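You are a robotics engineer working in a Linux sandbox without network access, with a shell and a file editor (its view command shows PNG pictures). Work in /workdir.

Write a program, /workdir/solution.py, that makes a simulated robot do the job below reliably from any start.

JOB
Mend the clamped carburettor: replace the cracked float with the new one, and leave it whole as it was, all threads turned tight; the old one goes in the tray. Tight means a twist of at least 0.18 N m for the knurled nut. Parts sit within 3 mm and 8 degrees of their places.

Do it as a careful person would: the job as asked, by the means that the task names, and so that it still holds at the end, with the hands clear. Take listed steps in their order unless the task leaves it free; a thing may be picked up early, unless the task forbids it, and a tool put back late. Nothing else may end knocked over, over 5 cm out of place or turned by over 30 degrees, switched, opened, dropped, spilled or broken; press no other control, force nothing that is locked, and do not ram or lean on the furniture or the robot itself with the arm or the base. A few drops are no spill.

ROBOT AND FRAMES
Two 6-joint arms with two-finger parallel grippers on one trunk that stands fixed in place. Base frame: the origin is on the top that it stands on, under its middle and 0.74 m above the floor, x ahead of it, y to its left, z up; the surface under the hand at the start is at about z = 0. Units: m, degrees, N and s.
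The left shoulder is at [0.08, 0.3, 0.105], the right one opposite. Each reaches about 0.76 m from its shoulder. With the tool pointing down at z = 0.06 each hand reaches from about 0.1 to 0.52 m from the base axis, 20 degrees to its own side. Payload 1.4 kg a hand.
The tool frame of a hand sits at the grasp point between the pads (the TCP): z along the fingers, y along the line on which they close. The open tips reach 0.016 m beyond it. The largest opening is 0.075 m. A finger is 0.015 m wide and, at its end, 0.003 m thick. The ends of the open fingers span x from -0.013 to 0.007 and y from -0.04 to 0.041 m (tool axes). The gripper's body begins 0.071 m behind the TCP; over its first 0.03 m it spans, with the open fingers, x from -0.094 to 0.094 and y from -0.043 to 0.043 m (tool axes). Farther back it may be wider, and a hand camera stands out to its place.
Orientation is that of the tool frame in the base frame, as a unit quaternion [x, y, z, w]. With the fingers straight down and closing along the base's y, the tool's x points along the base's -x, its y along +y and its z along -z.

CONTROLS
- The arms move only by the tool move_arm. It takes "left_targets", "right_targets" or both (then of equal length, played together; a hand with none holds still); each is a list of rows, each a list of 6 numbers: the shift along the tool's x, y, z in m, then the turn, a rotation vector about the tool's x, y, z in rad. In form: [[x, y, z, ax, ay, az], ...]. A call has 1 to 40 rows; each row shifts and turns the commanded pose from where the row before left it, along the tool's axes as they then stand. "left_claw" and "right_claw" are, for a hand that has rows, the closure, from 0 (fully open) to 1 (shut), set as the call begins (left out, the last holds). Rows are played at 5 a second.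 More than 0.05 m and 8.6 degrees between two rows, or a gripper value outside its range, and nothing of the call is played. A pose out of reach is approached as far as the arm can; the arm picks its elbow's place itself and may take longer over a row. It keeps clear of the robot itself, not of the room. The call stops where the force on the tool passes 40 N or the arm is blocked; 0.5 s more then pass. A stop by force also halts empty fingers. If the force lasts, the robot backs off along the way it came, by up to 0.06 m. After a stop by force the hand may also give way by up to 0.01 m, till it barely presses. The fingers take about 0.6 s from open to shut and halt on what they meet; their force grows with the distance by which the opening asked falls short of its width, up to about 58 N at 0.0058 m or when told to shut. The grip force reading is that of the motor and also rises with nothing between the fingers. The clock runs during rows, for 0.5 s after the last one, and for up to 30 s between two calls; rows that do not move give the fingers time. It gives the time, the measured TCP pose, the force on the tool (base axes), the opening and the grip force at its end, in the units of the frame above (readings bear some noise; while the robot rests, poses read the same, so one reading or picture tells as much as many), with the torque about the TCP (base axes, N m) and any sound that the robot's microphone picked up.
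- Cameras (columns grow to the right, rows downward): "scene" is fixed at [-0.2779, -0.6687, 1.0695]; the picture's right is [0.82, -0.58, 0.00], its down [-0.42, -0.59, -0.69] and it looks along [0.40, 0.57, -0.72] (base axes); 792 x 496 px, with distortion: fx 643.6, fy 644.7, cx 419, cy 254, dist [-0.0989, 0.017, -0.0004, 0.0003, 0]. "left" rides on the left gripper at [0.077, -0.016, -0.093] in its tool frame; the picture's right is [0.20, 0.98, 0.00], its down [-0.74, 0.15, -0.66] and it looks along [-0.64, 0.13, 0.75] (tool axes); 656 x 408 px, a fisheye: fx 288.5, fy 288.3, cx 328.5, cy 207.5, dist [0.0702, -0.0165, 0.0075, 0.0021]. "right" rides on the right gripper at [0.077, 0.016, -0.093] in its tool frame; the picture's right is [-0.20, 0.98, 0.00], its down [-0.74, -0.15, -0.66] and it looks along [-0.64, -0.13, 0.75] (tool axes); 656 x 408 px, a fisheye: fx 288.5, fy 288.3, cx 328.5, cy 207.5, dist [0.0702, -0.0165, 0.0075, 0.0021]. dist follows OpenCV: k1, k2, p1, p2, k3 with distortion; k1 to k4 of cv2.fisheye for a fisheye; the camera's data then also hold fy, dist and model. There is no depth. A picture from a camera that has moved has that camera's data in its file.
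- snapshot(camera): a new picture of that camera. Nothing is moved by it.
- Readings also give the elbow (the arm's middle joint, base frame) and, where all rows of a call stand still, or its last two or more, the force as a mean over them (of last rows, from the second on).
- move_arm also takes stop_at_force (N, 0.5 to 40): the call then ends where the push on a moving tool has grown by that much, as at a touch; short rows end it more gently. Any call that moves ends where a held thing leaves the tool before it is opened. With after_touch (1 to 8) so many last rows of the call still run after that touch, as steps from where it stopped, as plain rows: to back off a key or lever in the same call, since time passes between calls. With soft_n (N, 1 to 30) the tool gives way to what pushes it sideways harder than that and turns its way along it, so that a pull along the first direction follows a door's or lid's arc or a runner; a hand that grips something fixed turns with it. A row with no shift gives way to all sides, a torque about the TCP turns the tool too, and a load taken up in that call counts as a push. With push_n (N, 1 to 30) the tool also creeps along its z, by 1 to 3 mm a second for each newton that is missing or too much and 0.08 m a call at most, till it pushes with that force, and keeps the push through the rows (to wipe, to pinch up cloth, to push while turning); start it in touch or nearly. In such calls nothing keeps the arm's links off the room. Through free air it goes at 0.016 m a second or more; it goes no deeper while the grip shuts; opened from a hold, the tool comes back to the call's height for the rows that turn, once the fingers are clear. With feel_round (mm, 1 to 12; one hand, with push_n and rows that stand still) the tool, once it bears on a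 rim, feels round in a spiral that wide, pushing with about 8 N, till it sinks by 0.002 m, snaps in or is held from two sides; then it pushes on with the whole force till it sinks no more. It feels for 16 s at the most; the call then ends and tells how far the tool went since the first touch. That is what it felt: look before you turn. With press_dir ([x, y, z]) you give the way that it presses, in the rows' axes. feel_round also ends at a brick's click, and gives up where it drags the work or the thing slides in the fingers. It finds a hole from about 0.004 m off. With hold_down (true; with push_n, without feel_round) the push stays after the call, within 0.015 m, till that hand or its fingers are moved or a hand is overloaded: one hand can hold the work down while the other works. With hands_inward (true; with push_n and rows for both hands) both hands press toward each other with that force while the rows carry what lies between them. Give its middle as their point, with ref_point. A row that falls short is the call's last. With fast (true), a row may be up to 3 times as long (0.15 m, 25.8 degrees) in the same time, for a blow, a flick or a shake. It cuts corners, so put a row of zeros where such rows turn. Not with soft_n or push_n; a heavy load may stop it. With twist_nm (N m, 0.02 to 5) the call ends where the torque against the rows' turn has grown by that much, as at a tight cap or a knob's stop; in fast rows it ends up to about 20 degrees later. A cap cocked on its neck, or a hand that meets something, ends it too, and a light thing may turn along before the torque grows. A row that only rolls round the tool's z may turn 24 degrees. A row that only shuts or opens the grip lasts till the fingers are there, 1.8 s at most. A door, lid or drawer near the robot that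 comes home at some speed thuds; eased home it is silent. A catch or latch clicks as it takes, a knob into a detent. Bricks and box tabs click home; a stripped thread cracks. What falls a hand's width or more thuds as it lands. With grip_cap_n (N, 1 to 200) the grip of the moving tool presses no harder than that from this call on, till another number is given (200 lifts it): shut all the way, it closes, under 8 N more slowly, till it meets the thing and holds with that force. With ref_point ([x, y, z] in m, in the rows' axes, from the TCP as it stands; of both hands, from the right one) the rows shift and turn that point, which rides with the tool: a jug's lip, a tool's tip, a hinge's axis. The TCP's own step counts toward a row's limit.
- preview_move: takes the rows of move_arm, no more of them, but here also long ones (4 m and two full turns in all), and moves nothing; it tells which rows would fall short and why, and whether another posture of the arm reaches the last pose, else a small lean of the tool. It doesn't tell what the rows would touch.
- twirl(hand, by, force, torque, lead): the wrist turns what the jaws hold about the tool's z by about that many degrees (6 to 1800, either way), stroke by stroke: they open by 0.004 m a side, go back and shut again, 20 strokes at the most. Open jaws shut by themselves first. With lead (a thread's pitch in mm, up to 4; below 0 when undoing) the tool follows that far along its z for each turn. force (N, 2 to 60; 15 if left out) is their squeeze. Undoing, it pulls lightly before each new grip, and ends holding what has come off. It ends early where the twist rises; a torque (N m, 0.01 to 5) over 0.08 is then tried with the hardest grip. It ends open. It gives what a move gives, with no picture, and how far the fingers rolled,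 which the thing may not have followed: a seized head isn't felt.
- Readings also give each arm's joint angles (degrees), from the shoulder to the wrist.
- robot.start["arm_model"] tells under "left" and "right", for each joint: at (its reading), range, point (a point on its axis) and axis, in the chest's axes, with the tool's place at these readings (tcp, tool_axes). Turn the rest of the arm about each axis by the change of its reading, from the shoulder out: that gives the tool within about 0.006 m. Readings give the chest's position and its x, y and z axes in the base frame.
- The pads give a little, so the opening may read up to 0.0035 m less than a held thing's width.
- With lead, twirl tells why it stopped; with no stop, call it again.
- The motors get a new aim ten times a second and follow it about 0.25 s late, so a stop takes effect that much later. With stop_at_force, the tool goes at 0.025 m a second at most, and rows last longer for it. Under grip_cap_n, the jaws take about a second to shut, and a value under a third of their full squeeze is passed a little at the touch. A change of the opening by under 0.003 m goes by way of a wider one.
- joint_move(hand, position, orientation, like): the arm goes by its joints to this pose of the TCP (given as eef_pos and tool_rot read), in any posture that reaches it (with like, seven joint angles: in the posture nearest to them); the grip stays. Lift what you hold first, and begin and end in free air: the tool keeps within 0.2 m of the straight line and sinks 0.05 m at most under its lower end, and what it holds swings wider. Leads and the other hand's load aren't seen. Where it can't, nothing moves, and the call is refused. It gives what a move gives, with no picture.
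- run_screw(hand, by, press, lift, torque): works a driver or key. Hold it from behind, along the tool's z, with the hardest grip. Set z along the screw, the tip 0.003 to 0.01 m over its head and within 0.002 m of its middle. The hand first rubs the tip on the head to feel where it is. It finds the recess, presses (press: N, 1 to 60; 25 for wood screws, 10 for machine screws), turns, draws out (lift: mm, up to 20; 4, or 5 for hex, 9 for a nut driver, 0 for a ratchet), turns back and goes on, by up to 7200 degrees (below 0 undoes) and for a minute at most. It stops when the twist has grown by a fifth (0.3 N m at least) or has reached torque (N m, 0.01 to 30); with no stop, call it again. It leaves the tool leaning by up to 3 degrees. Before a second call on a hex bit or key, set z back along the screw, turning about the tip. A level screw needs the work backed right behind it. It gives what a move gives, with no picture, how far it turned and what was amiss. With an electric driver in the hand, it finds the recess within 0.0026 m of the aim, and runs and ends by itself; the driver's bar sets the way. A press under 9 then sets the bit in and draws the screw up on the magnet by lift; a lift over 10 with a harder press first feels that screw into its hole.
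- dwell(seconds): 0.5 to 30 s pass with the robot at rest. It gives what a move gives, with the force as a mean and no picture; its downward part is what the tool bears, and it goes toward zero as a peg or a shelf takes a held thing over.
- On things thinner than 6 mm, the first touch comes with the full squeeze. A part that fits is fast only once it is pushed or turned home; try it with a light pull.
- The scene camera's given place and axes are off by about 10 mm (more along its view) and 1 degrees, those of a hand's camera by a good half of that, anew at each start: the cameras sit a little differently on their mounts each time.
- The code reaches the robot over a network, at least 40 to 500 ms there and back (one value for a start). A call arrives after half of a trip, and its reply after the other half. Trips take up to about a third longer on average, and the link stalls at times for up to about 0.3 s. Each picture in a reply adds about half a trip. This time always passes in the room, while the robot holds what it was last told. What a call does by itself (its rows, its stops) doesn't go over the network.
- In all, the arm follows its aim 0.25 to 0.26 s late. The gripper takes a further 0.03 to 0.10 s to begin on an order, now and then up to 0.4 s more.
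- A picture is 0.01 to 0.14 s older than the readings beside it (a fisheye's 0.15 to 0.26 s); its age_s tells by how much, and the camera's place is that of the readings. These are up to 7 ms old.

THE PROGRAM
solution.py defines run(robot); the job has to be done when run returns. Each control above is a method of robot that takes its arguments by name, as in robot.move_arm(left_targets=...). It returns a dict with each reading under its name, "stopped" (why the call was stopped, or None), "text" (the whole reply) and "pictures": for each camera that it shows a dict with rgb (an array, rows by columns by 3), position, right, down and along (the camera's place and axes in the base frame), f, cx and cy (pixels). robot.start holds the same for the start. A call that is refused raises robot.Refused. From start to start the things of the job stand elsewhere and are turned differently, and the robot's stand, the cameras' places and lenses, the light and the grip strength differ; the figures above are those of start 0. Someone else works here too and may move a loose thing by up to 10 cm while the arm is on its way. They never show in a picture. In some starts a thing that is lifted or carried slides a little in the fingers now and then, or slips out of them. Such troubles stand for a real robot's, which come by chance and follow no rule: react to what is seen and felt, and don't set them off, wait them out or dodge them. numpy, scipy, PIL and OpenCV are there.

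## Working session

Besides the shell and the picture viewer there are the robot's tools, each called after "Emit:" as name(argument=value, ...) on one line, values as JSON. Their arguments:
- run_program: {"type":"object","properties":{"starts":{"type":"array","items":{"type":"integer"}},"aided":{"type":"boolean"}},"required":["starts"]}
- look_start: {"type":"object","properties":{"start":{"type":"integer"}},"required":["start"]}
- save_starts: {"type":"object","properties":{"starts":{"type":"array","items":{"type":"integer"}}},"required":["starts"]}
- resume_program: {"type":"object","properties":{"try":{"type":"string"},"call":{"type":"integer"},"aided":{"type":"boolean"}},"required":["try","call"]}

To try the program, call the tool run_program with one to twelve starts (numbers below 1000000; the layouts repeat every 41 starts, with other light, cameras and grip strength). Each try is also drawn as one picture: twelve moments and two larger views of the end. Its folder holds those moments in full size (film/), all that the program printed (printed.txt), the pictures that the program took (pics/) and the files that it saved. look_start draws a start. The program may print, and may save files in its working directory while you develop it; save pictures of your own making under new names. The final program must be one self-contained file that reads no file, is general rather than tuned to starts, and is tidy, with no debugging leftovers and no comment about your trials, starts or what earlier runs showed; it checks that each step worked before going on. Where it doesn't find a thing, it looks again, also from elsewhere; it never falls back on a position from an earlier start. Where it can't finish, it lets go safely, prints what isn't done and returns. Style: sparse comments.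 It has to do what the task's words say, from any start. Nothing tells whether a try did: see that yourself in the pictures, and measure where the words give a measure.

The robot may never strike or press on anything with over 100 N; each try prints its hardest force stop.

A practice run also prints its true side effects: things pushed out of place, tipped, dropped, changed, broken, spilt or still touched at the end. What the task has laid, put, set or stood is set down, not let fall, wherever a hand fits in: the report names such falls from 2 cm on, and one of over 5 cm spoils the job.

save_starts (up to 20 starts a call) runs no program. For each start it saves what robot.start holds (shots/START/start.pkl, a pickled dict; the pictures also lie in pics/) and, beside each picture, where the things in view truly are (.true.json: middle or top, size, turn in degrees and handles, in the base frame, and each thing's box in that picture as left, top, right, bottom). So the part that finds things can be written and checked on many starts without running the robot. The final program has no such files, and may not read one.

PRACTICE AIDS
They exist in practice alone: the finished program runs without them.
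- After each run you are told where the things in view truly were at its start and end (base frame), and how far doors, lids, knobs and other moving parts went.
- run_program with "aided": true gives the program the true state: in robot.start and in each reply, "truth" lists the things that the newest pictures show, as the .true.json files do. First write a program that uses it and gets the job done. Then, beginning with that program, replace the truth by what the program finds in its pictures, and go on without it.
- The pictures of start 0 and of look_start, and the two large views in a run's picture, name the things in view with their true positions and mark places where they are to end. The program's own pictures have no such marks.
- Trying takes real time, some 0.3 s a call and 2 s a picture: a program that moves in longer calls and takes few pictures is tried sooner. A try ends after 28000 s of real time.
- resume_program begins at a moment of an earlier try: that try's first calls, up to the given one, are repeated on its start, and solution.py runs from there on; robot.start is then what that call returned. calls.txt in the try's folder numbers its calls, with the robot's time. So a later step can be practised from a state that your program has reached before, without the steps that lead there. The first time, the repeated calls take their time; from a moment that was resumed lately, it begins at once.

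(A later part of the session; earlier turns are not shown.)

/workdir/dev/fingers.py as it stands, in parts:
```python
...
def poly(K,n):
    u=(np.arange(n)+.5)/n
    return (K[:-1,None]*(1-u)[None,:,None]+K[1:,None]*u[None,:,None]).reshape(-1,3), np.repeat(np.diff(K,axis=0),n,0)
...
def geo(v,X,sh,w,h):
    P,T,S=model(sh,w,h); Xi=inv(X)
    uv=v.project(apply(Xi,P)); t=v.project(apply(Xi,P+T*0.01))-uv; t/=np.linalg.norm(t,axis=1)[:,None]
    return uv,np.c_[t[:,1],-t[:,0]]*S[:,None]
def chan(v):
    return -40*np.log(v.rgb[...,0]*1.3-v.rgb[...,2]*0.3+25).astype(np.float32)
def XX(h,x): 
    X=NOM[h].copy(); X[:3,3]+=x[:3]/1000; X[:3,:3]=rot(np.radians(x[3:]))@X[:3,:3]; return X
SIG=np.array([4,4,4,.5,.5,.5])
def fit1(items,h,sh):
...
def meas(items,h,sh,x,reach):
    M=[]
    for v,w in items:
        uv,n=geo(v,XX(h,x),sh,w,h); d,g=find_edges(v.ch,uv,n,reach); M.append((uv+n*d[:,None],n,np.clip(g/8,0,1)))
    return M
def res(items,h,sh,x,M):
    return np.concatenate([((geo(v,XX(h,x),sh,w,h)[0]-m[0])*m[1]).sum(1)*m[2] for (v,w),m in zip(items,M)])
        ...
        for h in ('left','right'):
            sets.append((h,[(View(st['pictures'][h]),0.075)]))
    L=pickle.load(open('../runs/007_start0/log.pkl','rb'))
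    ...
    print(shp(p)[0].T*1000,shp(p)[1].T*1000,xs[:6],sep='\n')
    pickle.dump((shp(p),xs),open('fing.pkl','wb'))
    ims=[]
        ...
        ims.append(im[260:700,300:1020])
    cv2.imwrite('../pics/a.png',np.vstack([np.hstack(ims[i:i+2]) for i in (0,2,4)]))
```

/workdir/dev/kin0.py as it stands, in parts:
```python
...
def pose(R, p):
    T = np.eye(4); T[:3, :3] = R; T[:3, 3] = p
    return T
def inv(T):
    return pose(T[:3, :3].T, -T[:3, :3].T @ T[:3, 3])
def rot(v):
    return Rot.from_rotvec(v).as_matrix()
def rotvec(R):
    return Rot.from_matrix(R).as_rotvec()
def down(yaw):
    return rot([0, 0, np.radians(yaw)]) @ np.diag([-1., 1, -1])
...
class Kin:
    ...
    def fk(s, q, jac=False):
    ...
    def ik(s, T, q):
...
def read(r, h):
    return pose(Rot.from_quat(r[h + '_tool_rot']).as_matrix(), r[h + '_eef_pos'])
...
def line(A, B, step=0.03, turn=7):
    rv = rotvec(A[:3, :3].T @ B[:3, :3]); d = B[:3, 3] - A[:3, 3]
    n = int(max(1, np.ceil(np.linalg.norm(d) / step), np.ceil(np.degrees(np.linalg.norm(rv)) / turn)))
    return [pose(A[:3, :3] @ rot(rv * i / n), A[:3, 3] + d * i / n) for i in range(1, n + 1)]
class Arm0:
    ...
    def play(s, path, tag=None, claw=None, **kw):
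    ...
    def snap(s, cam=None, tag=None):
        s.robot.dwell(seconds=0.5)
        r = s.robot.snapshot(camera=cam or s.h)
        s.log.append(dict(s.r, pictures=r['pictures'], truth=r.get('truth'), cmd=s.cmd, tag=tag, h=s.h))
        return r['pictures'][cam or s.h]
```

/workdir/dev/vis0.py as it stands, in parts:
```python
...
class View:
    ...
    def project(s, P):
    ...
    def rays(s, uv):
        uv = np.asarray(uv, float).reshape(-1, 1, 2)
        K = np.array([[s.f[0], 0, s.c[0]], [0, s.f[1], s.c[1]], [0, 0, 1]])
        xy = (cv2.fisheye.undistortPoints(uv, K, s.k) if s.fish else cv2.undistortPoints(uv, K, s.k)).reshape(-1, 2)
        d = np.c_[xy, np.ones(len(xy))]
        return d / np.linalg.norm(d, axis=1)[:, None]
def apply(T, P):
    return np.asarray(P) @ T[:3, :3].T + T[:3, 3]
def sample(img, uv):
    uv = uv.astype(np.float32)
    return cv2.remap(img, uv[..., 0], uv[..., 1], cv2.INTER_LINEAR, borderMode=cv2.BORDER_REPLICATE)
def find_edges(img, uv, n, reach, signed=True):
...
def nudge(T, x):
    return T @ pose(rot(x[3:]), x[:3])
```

View /workdir/pics/a.png

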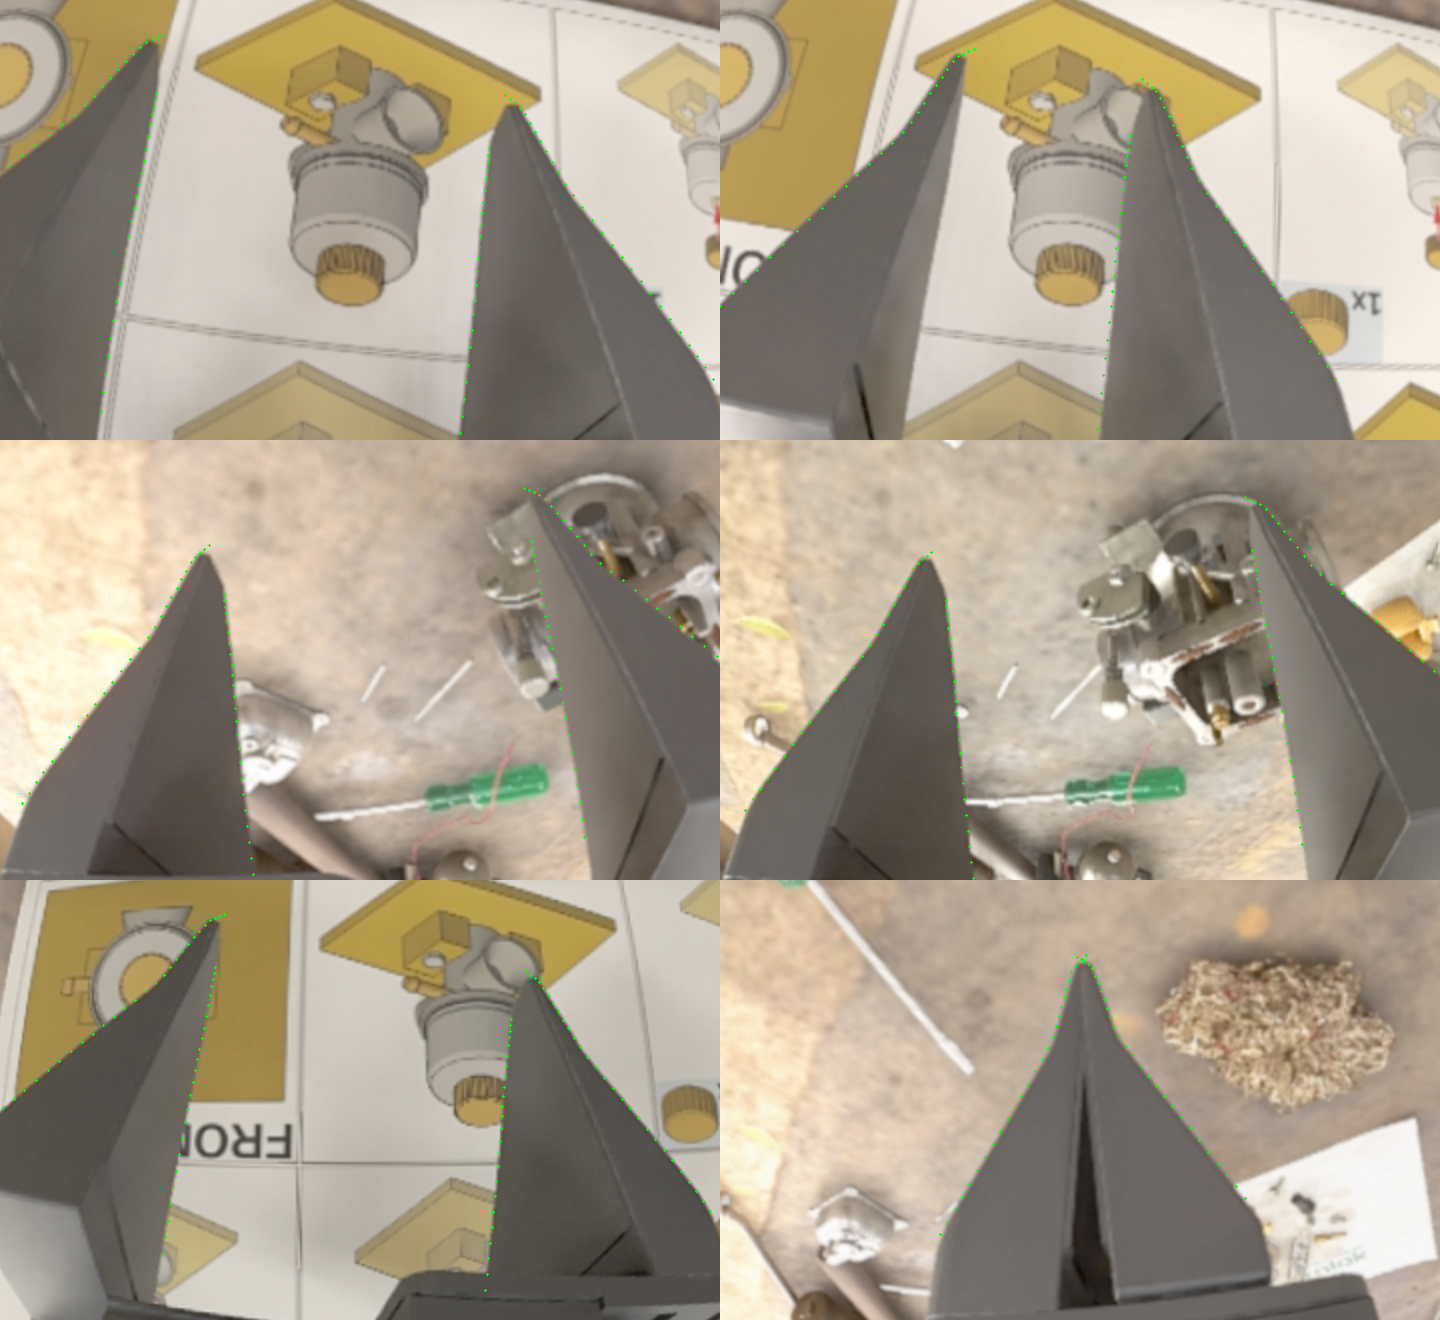

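```bash
cd /workdir/dev; python3 - <<'E'
from fingers import *
sh,xs=pickle.load(open('fing.pkl','rb'))
st=pickle.load(open('../shots/4/start.pkl','rb'))
v=View(st['pictures']['left'])
im=cv2.resize((255*(v.rgb[130:,80:560,::-1]/255.)**.55).astype(np.uint8),None,fx=3,fy=3,interpolation=cv2.INTER_CUBIC)
for x in range(100,560,50): cv2.putText(im,str(x),((x-80)*3,12),0,.45,(255,0,0),1); cv2.line(im,((x-80)*3+1,14),((x-80)*3+1,24),(255,0,0))
for y in range(150,408,50): cv2.putText(im,str(y),(0,(y-130)*3),0,.45,(255,0,0),1); cv2.line(im,(30,(y-130)*3+1),(44,(y-130)*3+1),(255,0,0))
cv2.imwrite('../pics/a.png',im); print(xs[8])
E
```

```text
[-3.1 -2.9 -6.2  0.5  0.3 -0.3]
```

View /workdir/pics/a.png

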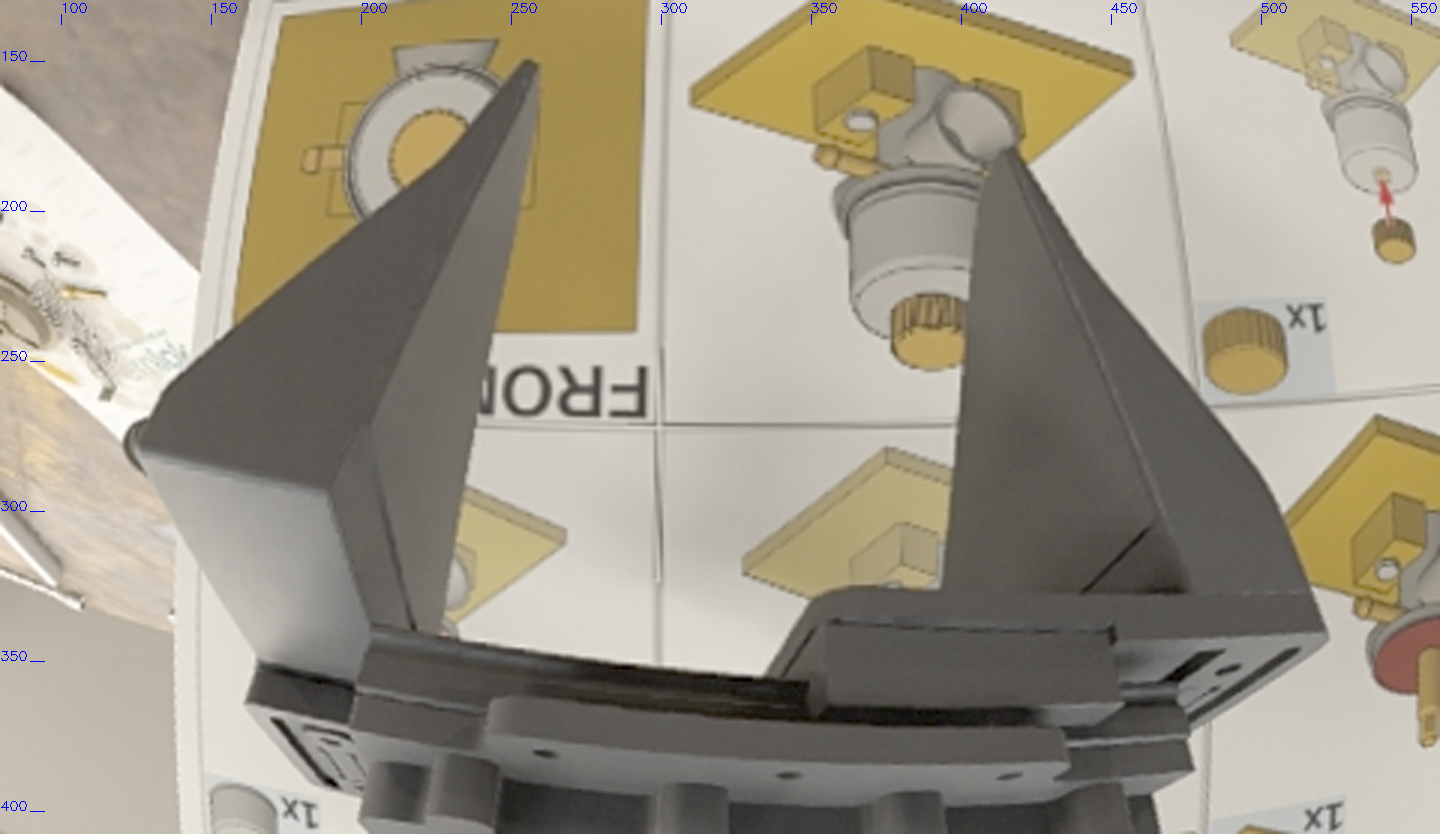

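```bash
cd /workdir/dev; python3 - <<'E'
from fingers import *
sh,xs=pickle.load(open('fing.pkl','rb'))
st=pickle.load(open('../shots/4/start.pkl','rb'))
v=View(st['pictures']['left']); X=XX('left',xs[8])
def hit(px,ax,val):
    d=v.rays(np.array(px))@X[:3,:3].T; o=X[:3,3]
    return (o+d*((val-o[ax])/d[:,ax])[:,None])*1000
print(hit([(250,345),(330,354.5)],2,-0.075))
print(hit([(365,325.5),(390,325.5),(350,330),(516,328),(127,279),(135,258),(501,288),(255,150),(415,180)],0,0.007))
print(hit([(350,330),(337,353)],2,-0.071))
E
cat > fingers2.py <<'E'
import fingers
from fingers import *
# finger coordinates: x, outward from the pad face, z
Z_O=np.array([14,10,0,-6,-12,-24,-38,-52.]); Z_I=np.array([13,8,1,-7,-17,-29,-42.])
def shp(p):
    O=np.c_[7+p[8:16],np.array([2.6,3,4.1,4.8,6.1,10.4,16,22.3])+p[:8],Z_O]
    I=np.c_[np.array([-6,-10,-17,-23,-31,-40,-48.5])+p[16:23],p[23:30],Z_I]
    tip=np.array([[4+p[30],0.4,16+p[35]],[4+p[30],2.0,16+p[35]]])
    rail=np.array([[-20+p[31],-25,-75+p[32]],[-20+p[31],0,-75+p[32]]])
    car=np.array([[7+p[33],-22,-66+p[34]],[7+p[33],-14,-66+p[34]]])
    heel=np.array([[7+p[36],23.3+p[37],-57],[7+p[36],23.3+p[37],-63]])
    return [a/1000 for a in (O,I,tip,rail,car,heel)]
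def model(sh,w,h):
    O,I,tip,rail,car,heel=sh
    Ps,Ts,Ss=[],[],[]
    far=1 if h=='left' else -1
    def add(K,s,sg,n,o=None):
        P,T=poly(K*[1,s,1]+[0,s*w/2 if o is None else 0,0],n); Ps.append(P);Ts.append(T);Ss.append(np.full(len(P),s*sg))
    for s in (-1,1):
        add(O,s,1,4); add(tip,s,1,6); add(heel,s,1,5)
        if w>0.055 or (w>0.03 and s==far): add(I,s,-1,4)
    if w>0.07: add(rail,far,1,10,0); add(car,far,1,4)
    return np.vstack(Ps),np.vstack(Ts),np.concatenate(Ss)
fingers.model=model
if __name__=='__main__':
    sets=[]
    for s in range(60):
        st=pickle.load(open(f'../shots/{s}/start.pkl','rb'))
        for h in ('left','right'):
            sets.append((h,[(View(st['pictures'][h]),0.075)]))
    L=pickle.load(open('../runs/007_start0/log.pkl','rb'))
    for r in L:
        if r['pictures'] and r['tag']: sets[r['h']=='right'][1].append((View(r['pictures'][r['h']]),0.075*(1-r['tag'])))
    for h,it in sets:
        for v,w in it: v.ch=chan(v); v.rgb=v.rgb.astype(np.uint8)
    NP=38
    p=np.zeros(NP); ps=np.r_[np.full(8,5),np.full(8,.7),np.full(7,8),np.full(7,.3),5,20,10,5,10,0.01,1,5]
    import sys; p[31]=float(sys.argv[1]); p[34]=float(sys.argv[2])
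    xs=np.array([fit1(it,h,shp(p)) for h,it in sets])
    for reach in (10,10,8,8,6,6,4,4,3,3,2,2):
        Ms=[meas(it,h,shp(p),x,reach) for (h,it),x in zip(sets,xs)]
        for _ in range(2):
            H=np.diag(1/ps**2)*20; b=-H@p; blocks=[]; allr=[]
            for (h,it),x,M in zip(sets,xs,Ms):
                r=res(it,h,shp(p),x,M); allr.append(r)
                Jx=np.array([(res(it,h,shp(p),x+e*.01,M)-r)/.01 for e in np.eye(6)]).T
                Jp=np.array([(res(it,h,shp(p+e*.01),x,M)-r)/.01 for e in np.eye(NP)]).T
                W=1/(1+(r/(0.25*reach))**2)/0.7**2
                A=Jx.T*W@Jx+np.diag(1/SIG**2); B=Jx.T*W@Jp; gx=-Jx.T*W@r-x/SIG**2
                H+=Jp.T*W@Jp-B.T@np.linalg.solve(A,B); b+=-Jp.T*W@r-B.T@np.linalg.solve(A,gx); blocks.append((A,B,gx))
            dp=np.linalg.solve(H,b); p+=dp
            for x,(A,B,gx) in zip(xs,blocks): x+=np.linalg.solve(A,gx-B@dp)
        print(reach,np.median(np.abs(np.concatenate(allr))).round(3),xs[::2].mean(0),xs[1::2].mean(0),xs.std(0),flush=True)
    for a in shp(p): print(a.T*1000)
    print(xs[:6]); print(np.sqrt(np.diag(np.linalg.inv(blocks[9][0]))).round(2).tolist())
    pickle.dump((shp(p),xs),open('fing2.pkl','wb'))
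    ims=[]
    for k,i in ((0,0),(1,3),(5,0),(8,0)):
        h,it=sets[k]; v,w=it[i]; im=cv2.resize((255*(v.rgb[:,:,::-1]/255.)**.6).astype(np.uint8),None,fx=2,fy=2)
        for u in geo(v,XX(h,xs[k]),shp(p),w,h)[0]: cv2.circle(im,tuple(np.round(u*2+.5).astype(int)),1,(0,255,0),-1)
        ims.append(im[260:800,260:1080])
    cv2.imwrite('../pics/a.png',np.vstack([np.hstack(ims[i:i+2]) for i in (0,2)]))
E
```

```text
[[ 11.6 -23.3 -75. ]
 [ 11.5  -5.4 -75. ]]
[[  7.    5.  -64.5]
 [  7.   12.2 -64. ]
 [  7.    0.8 -66.1]
 [  7.   58.3 -64.3]
 [  7.  -60.1 -62.3]
 [  7.  -61.  -55.1]
 [  7.   58.8 -47.9]
 [  7.  -38.8  11.6]
 [  7.   36.7  11.4]]
[[ 16.9  -2.1 -71. ]
 [  2.6  -1.6 -71. ]]
```

```bash
cd /workdir/dev; sed -i 's/rail=np.array(\[\[-20+p\[31\],-25,-75+p\[32\]\],\[-20+p\[31\],0,-75+p\[32\]\]\])/rail=np.array([[11.5+p[31],-25,-75+p[32]],[11.5+p[31],-7,-75+p[32]]])/; s/\[7+p\[33\],-22,-66+p\[34\]\],\[7+p\[33\],-14,-66+p\[34\]\]/[7+p[33],-32,-64.3+p[34]],[7+p[33],-26,-64.3+p[34]]/' fingers2.py; time python3 fingers2.py 0 0
```

```text
10 0.306 [-0.2  0.9 -0.7  0.3  0.1 -0.2] [-0.5 -0.9  0.4 -0.4 -0.   0. ] [5.1 4.  5.4 0.5 0.4 0.4]
10 0.218 [ 0.   1.  -0.2  0.2  0.  -0.1] [-0.1 -1.2  1.  -0.5 -0.2 -0.1] [5.1 4.  5.4 0.5 0.3 0.4]
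8 0.205 [ 0.   1.  -0.   0.2  0.  -0.2] [-0.1 -1.1  1.2 -0.4 -0.2 -0.1] [5.1 4.  5.4 0.5 0.3 0.4]
8 0.204 [ 0.1  1.   0.1  0.2  0.  -0.1] [-0.1 -1.1  1.3 -0.4 -0.2 -0.1] [5.1 4.  5.5 0.5 0.3 0.4]
6 0.192 [ 0.1  1.   0.1  0.2  0.  -0.1] [-0.1 -1.1  1.3 -0.4 -0.2 -0.1] [5.1 3.9 5.5 0.5 0.3 0.4]
6 0.189 [ 0.1  1.   0.1  0.2  0.  -0.1] [-0.1 -1.1  1.3 -0.4 -0.2 -0.1] [5.1 3.9 5.5 0.5 0.3 0.4]
4 0.175 [ 0.   1.   0.1  0.2  0.  -0.1] [-0.1 -1.   1.3 -0.4 -0.2 -0.1] [5.1 3.9 5.5 0.5 0.3 0.3]
4 0.172 [ 0.   1.   0.2  0.2  0.  -0.1] [-0.1 -1.   1.4 -0.4 -0.2 -0.1] [5.1 3.9 5.5 0.5 0.3 0.3]
3 0.166 [-0.   1.1  0.2  0.2  0.  -0.1] [-0.2 -0.9  1.4 -0.4 -0.1 -0.1] [5.  3.8 5.5 0.5 0.3 0.3]
3 0.164 [-0.1  1.1  0.3  0.2  0.  -0.1] [-0.2 -0.9  1.5 -0.4 -0.1 -0.1] [5.  3.8 5.5 0.5 0.3 0.3]
2 0.159 [-0.2  1.1  0.3  0.2  0.1 -0.1] [-0.4 -0.9  1.5 -0.3 -0.1 -0. ] [5.  3.8 5.5 0.4 0.3 0.3]
2 0.156 [-0.2  1.1  0.3  0.2  0.1 -0.1] [-0.4 -0.9  1.5 -0.3 -0.1 -0. ] [5.  3.7 5.5 0.4 0.3 0.3]
[[  6.8   6.7   6.9   7.    7.2   7.6   8.    7.1]
 [  1.8   2.7   4.3   5.3   6.2  10.8  16.3  22.8]
 [ 14.   10.    0.   -6.  -12.  -24.  -38.  -52. ]]
[[ -7.3 -11.3 -17.5 -23.6 -31.7 -41.8 -49.5]
 [ -0.3  -0.4  -0.4  -0.1   0.3   0.8   0.6]
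 [ 13.    8.    1.   -7.  -17.  -29.  -42. ]]
[[ 5.8  5.8]
 [ 0.4  2. ]
 [16.  16. ]]
[[  0.8   0.8]
 [-25.   -7. ]
 [-69.4 -69.4]]
[[  8.4   8.4]
 [-32.  -26. ]
 [-63.1 -63.1]]
[[  4.2   4.2]
 [ 24.8  24.8]
 [-57.  -63. ]]
[[-7.9  7.1  9.2  0.2 -0.  -0.2]
 [-1.7 -3.5  1.4 -0.7  0.3  0.2]
 [ 0.9 -1.8  9.3 -0.2 -0.3 -0. ]
 [-8.5 -0.2 11.9 -0.3 -0.1  0. ]
 [-0.2  4.6 -0.7  0.1  0.2  0.1]
 [ 0.5 -3.5  2.3 -0.3  0.1 -0.2]]
[0.23, 0.56, 0.16, 0.13, 0.12, 0.2]
real	1m3.517s
user	1m7.095s
sys	0m0.344s
```

View /workdir/pics/a.png

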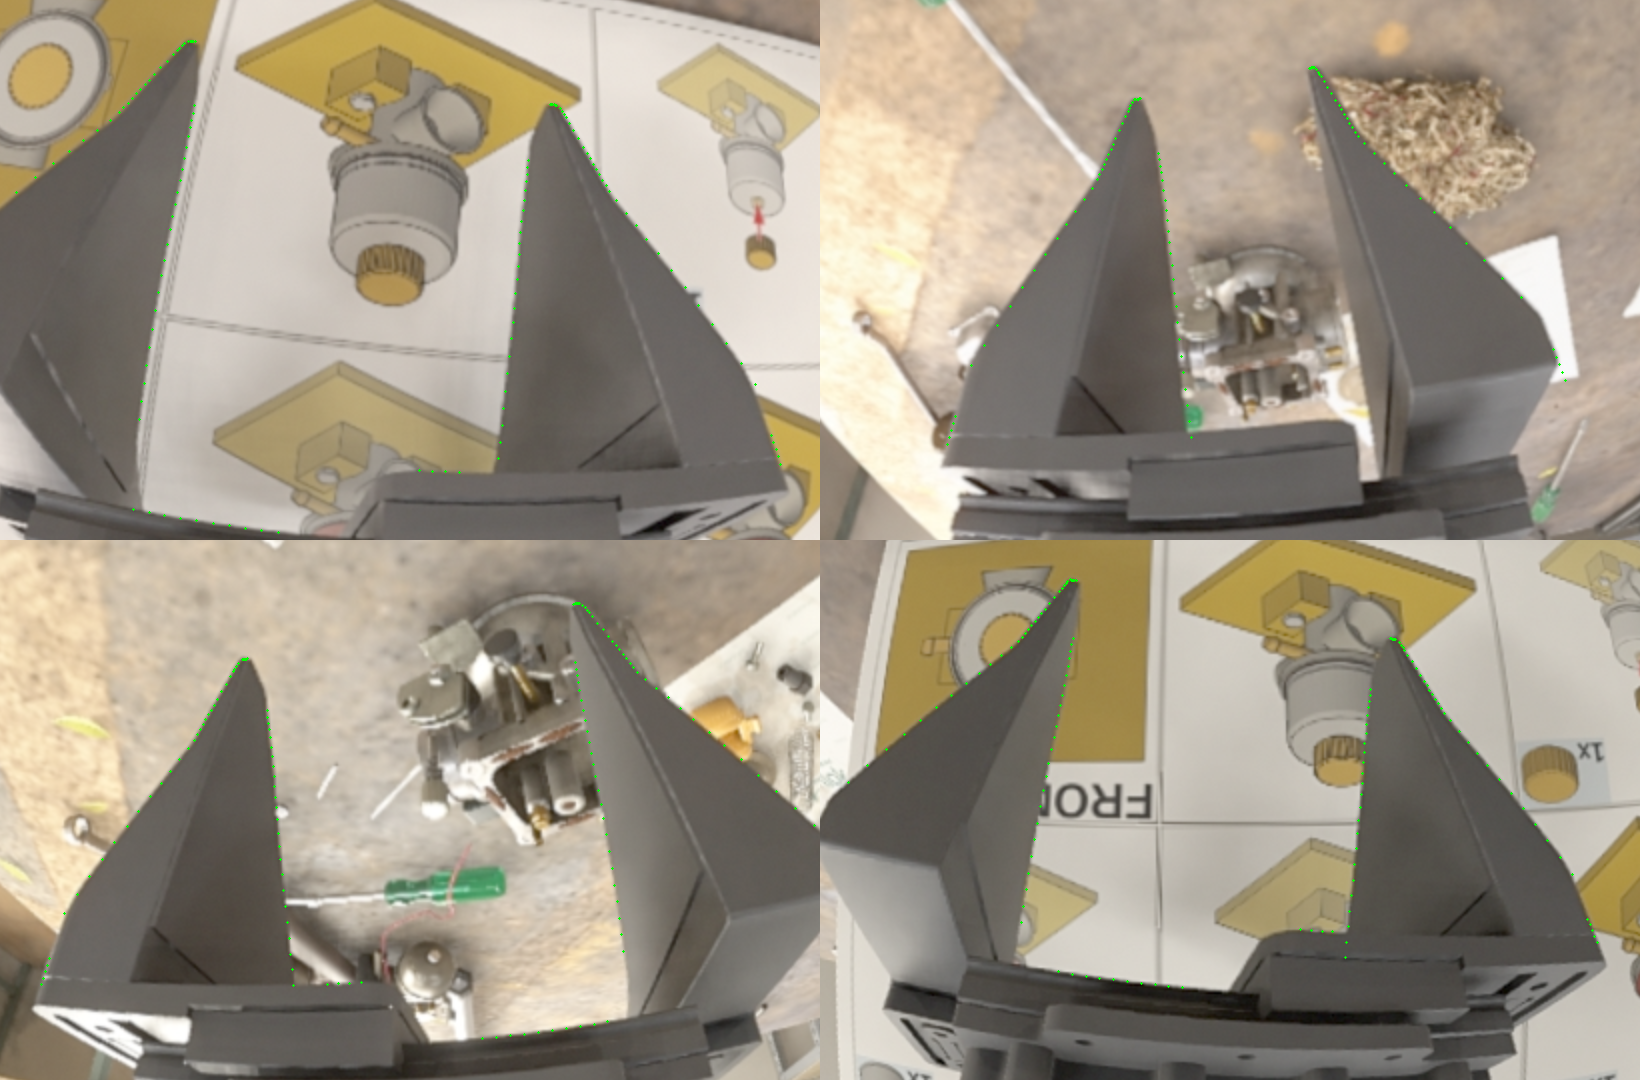

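```bash
cd /workdir/dev; cat > shapes0.py <<'E'
from vis0 import *
import fingers, fingers2
from fingers import XX, SIG, meas, res, fit1, chan, geo
FSH=pickle.load(open('/workdir/dev/fing2.pkl','rb'))[0]
def handeye(views,h):
    it=[(v,w) for v,w in views]
    for v,w in it: v.ch=chan(v)
    x=fit1(it,h,FSH)
    for reach in (10,8,6,4,3,2,2):
        M=meas(it,h,FSH,x,reach)
        for _ in range(2):
            r=res(it,h,FSH,x,M); Jx=np.array([(res(it,h,FSH,x+e*.01,M)-r)/.01 for e in np.eye(6)]).T
            W=1/(1+(r/(0.25*reach))**2)/0.7**2
            x=x+np.linalg.solve(Jx.T*W@Jx+np.diag(1/SIG**2),-Jx.T*W@r-x/SIG**2)
    return XX(h,x),x
A=np.linspace(0,2*np.pi,96,endpoint=False)
def lathe(prof):
    return np.vstack([np.c_[r*np.cos(A),r*np.sin(A),np.full(len(A),z)] for r,z in prof])/1000
def box(a,b,z0,z1):
    return np.array([(x*a/2,y*b/2,z) for x in (-1,1) for y in (-1,1) for z in (z0,z1)])/1000
def hull(v,T,V,step=3):
    C=apply(T,V); xy=C[:,:2]/C[:,2:]
    i=cv2.convexHull((xy*1000).astype(np.float32),returnPoints=False)[:,0]; i=np.r_[i,i[0]]
    s=np.r_[0,np.cumsum(np.linalg.norm(np.diff(v.project(C[i]),axis=0),axis=1))]
    u=np.arange(step/2,s[-1],step)
    at=lambda u:np.stack([np.interp(u,s,V[i,k],period=None) for k in range(3)],1)
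    P=at(u); t=v.project(apply(T,at((u+1)%s[-1])))-v.project(apply(T,at((u-1)%s[-1]))); t/=np.linalg.norm(t,axis=1)[:,None]+1e-9
    return P,np.c_[t[:,1],-t[:,0]]
def fill(v,uv,grow):
    m=np.zeros(v.rgb.shape[:2],np.uint8); q=np.round(uv).astype(np.int32)
    cv2.fillPoly(m,[q],1)
    if grow: cv2.polylines(m,[q],True,1,2*grow+1)
    return m
def at(m,uv):
    q=np.round(uv).astype(int); ins=(q[:,0]>3)&(q[:,1]>3)&(q[:,0]<m.shape[1]-4)&(q[:,1]<m.shape[0]-4)
    return np.where(ins,m[np.clip(q[:,1],0,m.shape[0]-1),np.clip(q[:,0],0,m.shape[1]-1)],1)>0
def finger_mask(v,X,w):
    m=np.zeros(v.rgb.shape[:2],np.uint8)
    for s in (-1,1):
        V=np.vstack([FSH[0],FSH[1],FSH[2],FSH[0]*[1,0,1],[[.007,.025,-.07],[-.07,0,-.07],[.007,0,-.07]]])*[1,s,1]+[0,s*w/2,0]
        for sel in (V[:,2]>-0.013,V[:,2]<-0.005):
            P,_=hull(v,inv(X),V[sel]); m|=fill(v,v.project(apply(inv(X),P)),3)
    return m
def yellow(v):
    r,g,b=np.moveaxis(v.rgb,2,0)
    return (150*(np.minimum(r,g*1.25)-b)/(r+g+b+60)).astype(np.float32)*2
def solve(v,T,P,n,tgt,w,scale,T0=None,sig=None):
    for _ in range(3):
        r=((v.project(apply(T,P))-tgt)*n).sum(1)
        Jm=np.array([(((v.project(apply(nudge(T,e*1e-5),P))-tgt)*n).sum(1)-r)/1e-5 for e in np.eye(6)]).T
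        W=w/(1+(r/scale)**2)
        H=Jm.T*W@Jm+np.diag(1/np.array(sig)**2); D=inv(T0)@T
        b=-Jm.T*W@r-np.r_[D[:3,3],rotvec(D[:3,:3])]/np.array(sig)**2
        T=nudge(T,np.linalg.solve(H,b))
    return T,r,H
def shift_search(v,ch,uv,n,R=40):
    g=cv2.GaussianBlur(ch,(0,0),2); G=np.dstack([cv2.Sobel(g,-1,1,0),cv2.Sobel(g,-1,0,1)])/8
    S=np.array([(x,y) for x in range(-R,R+1,2) for y in range(-R,R+1,2)],float)
    sc=np.clip(-(sample(G,uv[None]+S[:,None])*n).sum(2),0,4).mean(1)
    return S[sc.argmax()],sc.max()
def turn_cam(v,T,uv,sh):
    a,b=v.rays([uv,uv+sh]); return pose(rot(np.cross(a,b)),[0,0,0])@T
PLATE=box(120,100,0,8)
BODY=np.vstack([lathe([(30,58),(30,68)]),box(50,76,20,55)])
def fit_plate(v,T,X,w,extra=None,search=True):
    Y=yellow(v); fm=finger_mask(v,X,w); T0=T
    for k,reach in enumerate((12,12,8,6,4,3,2,2)):
        m=fm|fill(v,v.project(apply(T,hull(v,T,np.vstack([BODY,lathe([(26,100),(13,115)])]))[0])),3)
        if extra is not None: m=m|extra
        P,n=hull(v,T,PLATE); uv=v.project(apply(T,P)); ok=~at(m,uv); P,n,uv=P[ok],n[ok],uv[ok]
        if k==0 and search:
            sh,_=shift_search(v,Y,uv,n); T=turn_cam(v,T,uv.mean(0),sh); continue
        d,g=find_edges(Y,uv,n,reach)
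        T,r,H=solve(v,T,P,n,uv+n*d[:,None],np.clip(g/10,0,1),reach*.25,T0,[.02]*3+[.1]*3)
    return T,np.median(np.abs(r)),uv
def draw(v,items,sc=2,gamma=.8):
    im=cv2.resize((255*(v.rgb[:,:,::-1]/255.)**gamma).astype(np.uint8),None,fx=sc,fy=sc,interpolation=cv2.INTER_CUBIC)
    for uv,col in items:
        for u in uv: cv2.circle(im,tuple(np.round((u+.5)*sc-.5).astype(int)),1,col,-1)
    return im
E
cat > an3.py <<'E'
from shapes0 import *
np.set_printoptions(precision=2,suppress=True,linewidth=160)
L=[r for r in pickle.load(open('../runs/006_start0/log.pkl','rb')) if r['pictures']]
st=pickle.load(open('../shots/0/start.pkl','rb')); k=Kin(st,'left')
X,x=handeye([(View(st['pictures']['left']),.075)],'left'); print(x)
W=pose(rot([0,0,np.radians(-94)]),[.172,.03,0])
for i,r in enumerate(L):
    v=View(r['pictures']['left']); Tr=read(r,'left')
    T,e,uv=fit_plate(v,inv(Tr@X)@W,X,.075)
    Tt=W@inv(T)@inv(X); q=np.radians(r['left_joint angles'])[J]; qr=k.ik(Tr,q)
    if i%2==0: print(r['tag'],'%.2f'%e,(Tt[:3,3]-Tr[:3,3])*1000,np.degrees(rotvec(Tt[:3,:3]@Tr[:3,:3].T)),np.degrees(k.ik(Tt,q)-qr))
    if i==0:
        pr=lambda V:v.project(apply(T,hull(v,T,V)[0]))
        cv2.imwrite('../pics/a.png',draw(v,[(uv,(0,255,0)),(pr(lathe([(26,66),(26,96),(22,100)])),(0,0,255)),(pr(lathe([(13,100),(13,115)])),(255,0,0))],4)[:900,850:1800])
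E
python3 an3.py
```

```text
[-7.51  6.57  9.23 -0.01 -0.17 -0.36]
None 0.07 [ 0.54  4.82 -6.78] [0.82 1.82 1.75] [-1.31  0.25  1.51 -0.3  -1.33  0.45]
(0, 1.2) 0.09 [ 1.35  3.11 -7.21] [0.71 1.98 2.24] [-1.48  0.6   1.17 -0.37 -1.55  0.76]
(0, 1.2) 0.08 [ 1.12  2.34 -7.23] [1.08 2.16 2.2 ] [-1.4   1.09  0.63  0.07 -1.59  0.8 ]
(0, 0.0) 0.08 [-0.15  2.72 -7.37] [0.75 2.03 1.96] [-1.2   0.58  1.24 -0.37 -1.58  0.77]
(0, 0.0) 0.07 [-0.09  2.27 -7.22] [0.86 1.94 1.92] [-1.1   0.77  0.98 -0.22 -1.44  0.82]
(1, -1.2) 0.07 [-0.57  3.21 -7.57] [0.63 1.8  1.98] [-1.08  0.26  1.64 -0.64 -1.39  0.91]
(1, -1.2) 0.07 [ 0.43  2.77 -7.72] [1.06 2.07 2.03] [-1.25  0.91  0.96 -0.1  -1.48  0.79]
(1, -0.0) 0.09 [ 0.02  3.16 -7.37] [0.98 2.01 2.01] [-1.2   0.7   1.11 -0.15 -1.45  0.83]
(1, -0.0) 0.08 [ 0.01  2.81 -7.51] [0.73 1.98 2.03] [-1.21  0.56  1.29 -0.42 -1.53  0.82]
(2, -1.2) 0.07 [-0.29  3.2  -7.59] [0.46 1.79 1.98] [-1.14  0.13  1.79 -0.81 -1.45  0.86]
(2, -1.2) 0.07 [-0.14  3.66 -7.47] [0.61 1.77 2.1 ] [-1.17  0.16  1.73 -0.66 -1.37  0.97]
(2, -0.0) 0.07 [-0.2   4.28 -7.79] [0.58 1.63 2.12] [-1.14 -0.07  2.07 -0.86 -1.26  1.01]
(2, -0.0) 0.08 [ 0.35  3.07 -7.51] [0.61 1.73 2.09] [-1.19  0.33  1.54 -0.64 -1.34  0.91]
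(3, -3) 0.07 [-0.11  3.54 -7.39] [0.76 2.07 1.9 ] [-1.24  0.46  1.37 -0.33 -1.59  0.7 ]
(3, -3) 0.08 [-0.22  4.61 -7.26] [0.85 1.93 2.01] [-1.19  0.26  1.55 -0.29 -1.39  0.89]
(3, 0) 0.06 [-0.81  4.16 -7.42] [0.83 1.8  2.05] [-1.06  0.22  1.67 -0.44 -1.31  1.02]
(3, 0) 0.08 [-0.26  3.46 -7.34] [0.72 1.78 2.05] [-1.14  0.31  1.56 -0.53 -1.36  0.9 ]
(4, 3) 0.07 [-1.24  3.78 -7.4 ] [0.75 1.63 2.06] [-0.93  0.19  1.68 -0.52 -1.22  1.12]
(4, 3) 0.07 [-0.49  4.06 -7.78] [0.79 1.89 1.95] [-1.16  0.36  1.56 -0.41 -1.43  0.77]
(4, 0) 0.07 [ 0.48  3.17 -7.31] [1.15 1.96 2.13] [-1.24  0.93  0.84  0.06 -1.36  0.87]
(4, 0) 0.07 [-0.36  3.6  -7.34] [0.89 1.84 2.06] [-1.13  0.45  1.42 -0.35 -1.35  0.92]
(5, 3) 0.07 [ 1.23  2.39 -7.05] [1.47 2.39 2.03] [-1.42  1.56  0.11  0.62 -1.62  0.58]
(5, 3) 0.08 [ 0.76  3.33 -7.42] [1.04 2.18 2.06] [-1.41  0.84  1.01 -0.05 -1.6   0.62]
(5, 0) 0.06 [ 0.49  3.41 -7.25] [0.88 2.16 2.14] [-1.41  0.68  1.14 -0.17 -1.65  0.71]
(5, 0) 0.08 [-0.04  3.35 -7.25] [0.87 1.88 2.06] [-1.19  0.54  1.28 -0.3  -1.4   0.85]
```

View /workdir/pics/a.png

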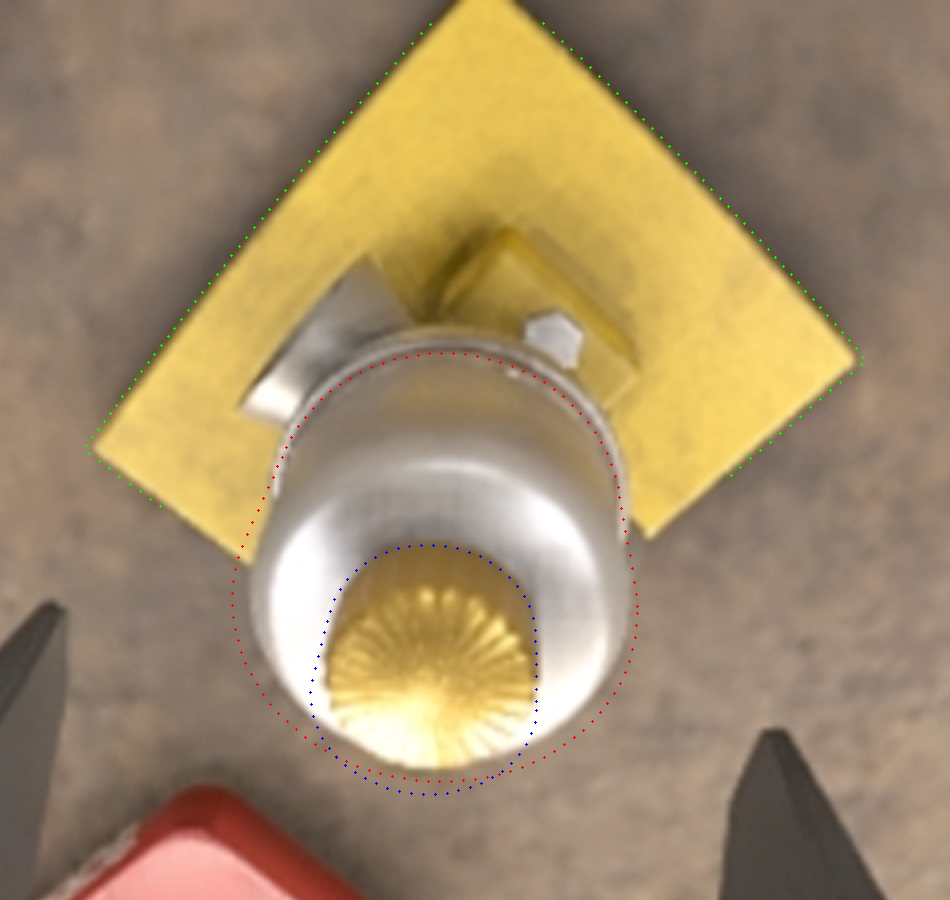

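```bash
cd /workdir/dev; sed -i 's|    return (150\*(np.minimum(r,g\*1.25)-b)/(r+g+b+60)).astype(np.float32)\*2|    return ((r+g)/2-b).astype(np.float32)|' shapes0.py; cat > dev1.py <<'E'
import sys; sys.path.insert(0,'/workdir/dev')
from shapes0 import *
np.set_printoptions(precision=2,suppress=True,linewidth=160)
class Arm1(Arm0):
    def __init__(s,robot,h,log,W):
        super().__init__(robot,h,log)
        s.X,x=handeye([(View(robot.start['pictures'][h]),.075)],h); s.dq=np.zeros(6); s.W=W
        s.band=np.radians([[.6,.9,.9,1.2,1.2,1.2]]*2); s.lag=np.zeros(6)
    @property
    def qm(s): return s.kin.ik(s.T,s.q)
    @property
    def true(s): return s.kin.fk(s.qm+s.dq)
    def toread(s,T): return s.kin.fk(s.kin.ik(T,s.qm+s.dq)-s.dq)
    def to(s,T,**kw): return s.go(s.toread(T),**kw)
    def settle(s,T,tol=0.0007,n=6):
        qs=s.kin.ik(T,s.qm+s.dq)-s.dq
        for i in range(n):
            q=s.qm; e=qs-q; err=s.kin.fk(qs)[:3,3]-s.T[:3,3]
            if np.linalg.norm(err)<tol and np.abs(e).max()<np.radians(.5): break
            act=np.abs(e)>np.radians([.08,.1,.1,.15,.15,.3]); sg=np.sign(e); b=np.where(sg>0,s.band[0],s.band[1])
            peak=qs+act*sg*b
            s.play([s.kin.fk(peak)]*4+[s.kin.fk(qs)],tag=('settle',qs,peak))
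            e2=(qs-s.qm)*sg
            for j in range(6):
                if act[j]: s.band[int(sg[j]<0),j]=np.clip(b[j]+e2[j]*.8,0.002,0.04)
        print('settle',i,(s.kin.fk(qs)[:3,3]-s.T[:3,3])*1000,np.degrees(s.band).ravel())
    def see(s,tag,upd=True):
        v=View(s.snap(tag=tag))
        T,e,uv=fit_plate(v,inv(s.true@s.X)@s.W,s.X,s.r[s.h+'_width'])
        Tt=s.W@inv(T)@inv(s.X); dq=s.kin.ik(Tt,s.qm)-s.qm
        print('see',tag,'%.2f'%e,Tt[:3,3]*1000,np.degrees(dq))
        s.log[-1]['Tt']=Tt; s.log[-1]['X']=s.X
        if upd: s.dq=dq
    def call(s,name,**kw):
        r=getattr(s.robot,name)(**kw); s.r=r; s.log.append(dict(r,cmd=s.cmd,tag=name,h=s.h))
        print(name,kw,[l for l in r['text'].split('\n') if not l.startswith(('left' if s.h=='right' else 'right','chest'))])
        return r
    def tell(s,*names):
        for t in s.robot.snapshot(camera='scene')['truth']:
            if any(n in t['name'] for n in names): print('   ',t)
E
cat > ../solution.py <<'E'
import sys; sys.path.insert(0,'/workdir/dev')
from dev1 import *
def run(robot):
    log=[]
    try: go(robot,log)
    finally: pickle.dump(log,open('log.pkl','wb'))
def go(robot,log):
    W=pose(rot([0,0,np.radians(-94)]),[.172,.03,0]); c=W[:3,3]
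    a=Arm1(robot,'left',log,W)
    a.go(pose(down(-10),[0.25,0.25,0.15]))
    a.go(pose(down(-67),c+[0,0,.15])); a.see('full')
    for yaw,off in ((-20,[0,0,.145]),(20,[0,0,.145]),(-120,[0,0,.145]),(-160,[0,0,.145]),(-67,[-.02,.07,.13]),(-67,[0,0,.14])):
        a.to(pose(down(yaw),c+off)); a.see('full')
    a.settle(pose(down(-67),c+[0,0,.137])); a.see('full')
    a.to(pose(down(-67),c+[0,0,.121]),claw=.4); a.settle(pose(down(-67),c+[0,0,.120])); a.see('full',False)
    a.call('twirl',hand='left',by=-720,force=20,lead=-1.5)
    a.tell('nut'); a.see('nut',False)
    a.call('twirl',hand='left',by=-720,force=20,lead=-1.5)
    a.tell('nut'); a.see('nut',False)
E
```

```text
(no output)
```

Emit:
run_program(starts=[0], aided=true)

```text
start 0: the program ran to its end; ended at 233 s after 42 calls; force stops 0; side effects: none; picture: runs/008_start0/film.png
truly, at the start (base frame, m): clamped carburettor middle [0.172, 0.03, 0.053], turned -94.0 degrees; new float middle [0.234, 0.359, 0.011], turned -141.0 degrees; float cup middle [0.172, 0.03, 0.083], turned -94.0 degrees; knurled nut middle [0.172, 0.03, 0.107], turned -94.0 degrees; scrap top [0.216, -0.15, 0.004], turned -100.0 degrees; idle screw middle [0.483, -0.252, 0.079], turned to 180.0 degrees (shut 0.0, open 540.0); choke knob middle [0.448, -0.218, 0.054], slid to 0.0 (shut 0.0, open 0.013); carburettor leaflet middle [0.417, 0.315, 0.133], turned -83.0 degrees; throttle lever middle [0.47, -0.243, 0.047], turned to -0.0 degrees (shut 0.0, open 75.0); stripped carburettor middle [0.493, -0.208, 0.046], turned -70.0 degrees; oily cotton waste middle [0.367, -0.134, 0.016]; float pin middle [0.553, -0.324, 0.001], turned -37.0 degrees; jet needle middle [0.57, -0.289, 0.001], turned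 -44.0 degrees; big screwdriver middle [0.307, -0.361, 0.013], turned 33.0 degrees; fallen leaf middle [0.484, -0.452, 0.001], turned -120.0 degrees; float bowl middle [0.572, -0.396, 0.02], turned -48.0 degrees
truly, at the end (base frame, m): clamped carburettor middle [0.172, 0.03, 0.053], turned -94.0 degrees; new float middle [0.234, 0.359, 0.011], turned -141.0 degrees; float cup middle [0.172, 0.03, 0.083], turned -76.0 degrees; knurled nut middle [0.172, 0.03, 0.108], turned -175.0 degrees; scrap top [0.216, -0.15, 0.004], turned -100.0 degrees; idle screw middle [0.483, -0.252, 0.079], turned to 180.0 degrees (shut 0.0, open 540.0); choke knob middle [0.448, -0.218, 0.054], slid to 0.0 (shut 0.0, open 0.013); throttle lever middle [0.47, -0.243, 0.047], turned to -0.0 degrees (shut 0.0, open 75.0); stripped carburettor middle [0.493, -0.208, 0.046], turned -70.0 degrees; oily cotton waste middle [0.367, -0.134, 0.016]; float pin middle [0.553, -0.324, 0.001], turned -37.0 degrees; jet needle middle [0.57, -0.289, 0.001], turned -44.0 degrees; big screwdriver middle [0.307, -0.361, 0.013], turned 33.0 degrees; tray middle [0.216, -0.15, 0.012], turned -100.0 degrees; fallen leaf middle [0.484, -0.452, 0.001], turned -120.0 degrees; float bowl middle [0.572, -0.396, 0.02], turned -48.0 degrees
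truly, parts that move: idle screw turns from 0 (shut) to 540 (open) degrees: 180 at the start, 180 to 180 on the way, 180 at the end; choke knob slides from 0 (shut) to 13 (open) mm: 0 at the start, 0 to 0 on the way, 0 at the end; throttle lever turns from 0 (shut) to 75 (open) degrees: -0 at the start, -0 to -0 on the way, -0 at the end
see full 0.07 [167.37  36.11 146.88] [-0.79 -0.64  1.36  0.12 -0.93  1.31]
see full 0.07 [168.2   23.6  144.14] [-0.49  0.19  0.56  0.68 -1.    2.51]
see full 0.07 [168.15  33.36 144.18] [-1.65 -0.91  1.67 -0.13 -2.19  1.53]
see full 0.06 [174.18  23.52 140.09] [-1.48 -0.32  1.37  0.12 -1.73 -0.29]
see full 0.06 [172.34  29.24 144.7 ] [-1.11  0.21  0.83  0.64 -1.23 -0.09]
see full 0.10 [149.72 102.47 134.78] [-1.42 -0.54  1.01  0.71 -1.53  1.16]
see full 0.08 [174.5   27.37 137.99] [-1.02  0.33  0.52  1.08 -1.08  1.1 ]
settle 3 [ 0.23  0.07 -0.22] [0.82 0.9  1.3  0.89 1.2  1.19 0.6  0.9  0.9  1.45 1.2  1.2 ]
see full 0.07 [171.31  28.45 136.74] [-0.77  0.27  0.64  0.68 -0.93  1.31]
settle 4 [-0.07 -0.28  0.12] [0.82 0.9  1.25 0.89 1.2  1.19 0.8  0.92 0.94 1.78 1.2  1.31]
see full 0.06 [173.97  29.52 119.88] [-1.23  1.13 -0.34  1.37 -1.39  0.74]
twirl {'hand': 'left', 'by': -720, 'force': 20, 'lead': -1.5} ['time_s: 130.8', 'left_eef_pos: [0.1734, 0.0273, 0.1193]', 'left_tool_rot: [-0.408, 0.913, -0.008, 0.015]', 'left_ft_force: [0.4, -0.5, -0.2]', 'left_mean force: [-0.28, 0.02, 0.06]', 'left_wrist_torque: [0.01, -0.01, 0.01]', 'left_width: 0.0598', 'left_grip_force: 0.0', 'left_joint angles: [60.2, 0.5, 0.0, 105.2, 73.1, 91.6, 108.3]', 'left_elbow: [0.0707, 0.28, 0.3658]', 'fingers rolled: -282.0', 'strokes: 8']
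    {'name': 'knurled nut', 'centre': [0.172, 0.03, 0.108], 'size': [0.026, 0.026, 0.015], 'yaw': -176.0, 'tilt': 0, 'foot_top_z': [0.1, 0.116]}
see nut 0.06 [175.87  33.1  116.74] [-2.56  0.08  0.85  0.34 -2.67 -0.52]
twirl {'hand': 'left', 'by': -720, 'force': 20, 'lead': -1.5} ['time_s: 230.1', 'left_eef_pos: [0.1716, 0.0256, 0.1095]', 'left_tool_rot: [-0.311, 0.95, 0.007, 0.023]', 'left_ft_force: [-0.1, 1.2, 0.0]', 'left_mean force: [0.18, 0.2, -0.07]', 'left_wrist_torque: [0.02, 0.03, 0.02]', 'left_width: 0.0748', 'left_grip_force: 0.1', 'left_joint angles: [61.0, 3.9, 0.0, 103.7, 72.6, 92.7, 97.2]', 'left_elbow: [0.0786, 0.2657, 0.3671]', 'fingers rolled: -400.0', 'strokes: 3']
    {'name': 'knurled nut', 'centre': [0.172, 0.03, 0.108], 'size': [0.026, 0.026, 0.015], 'yaw': -175.0, 'tilt': 0, 'foot_top_z': [0.1, 0.116]}
see nut 0.06 [174.    31.68 107.31] [-2.61 -0.09  1.02  0.2  -2.77 -0.48]
```

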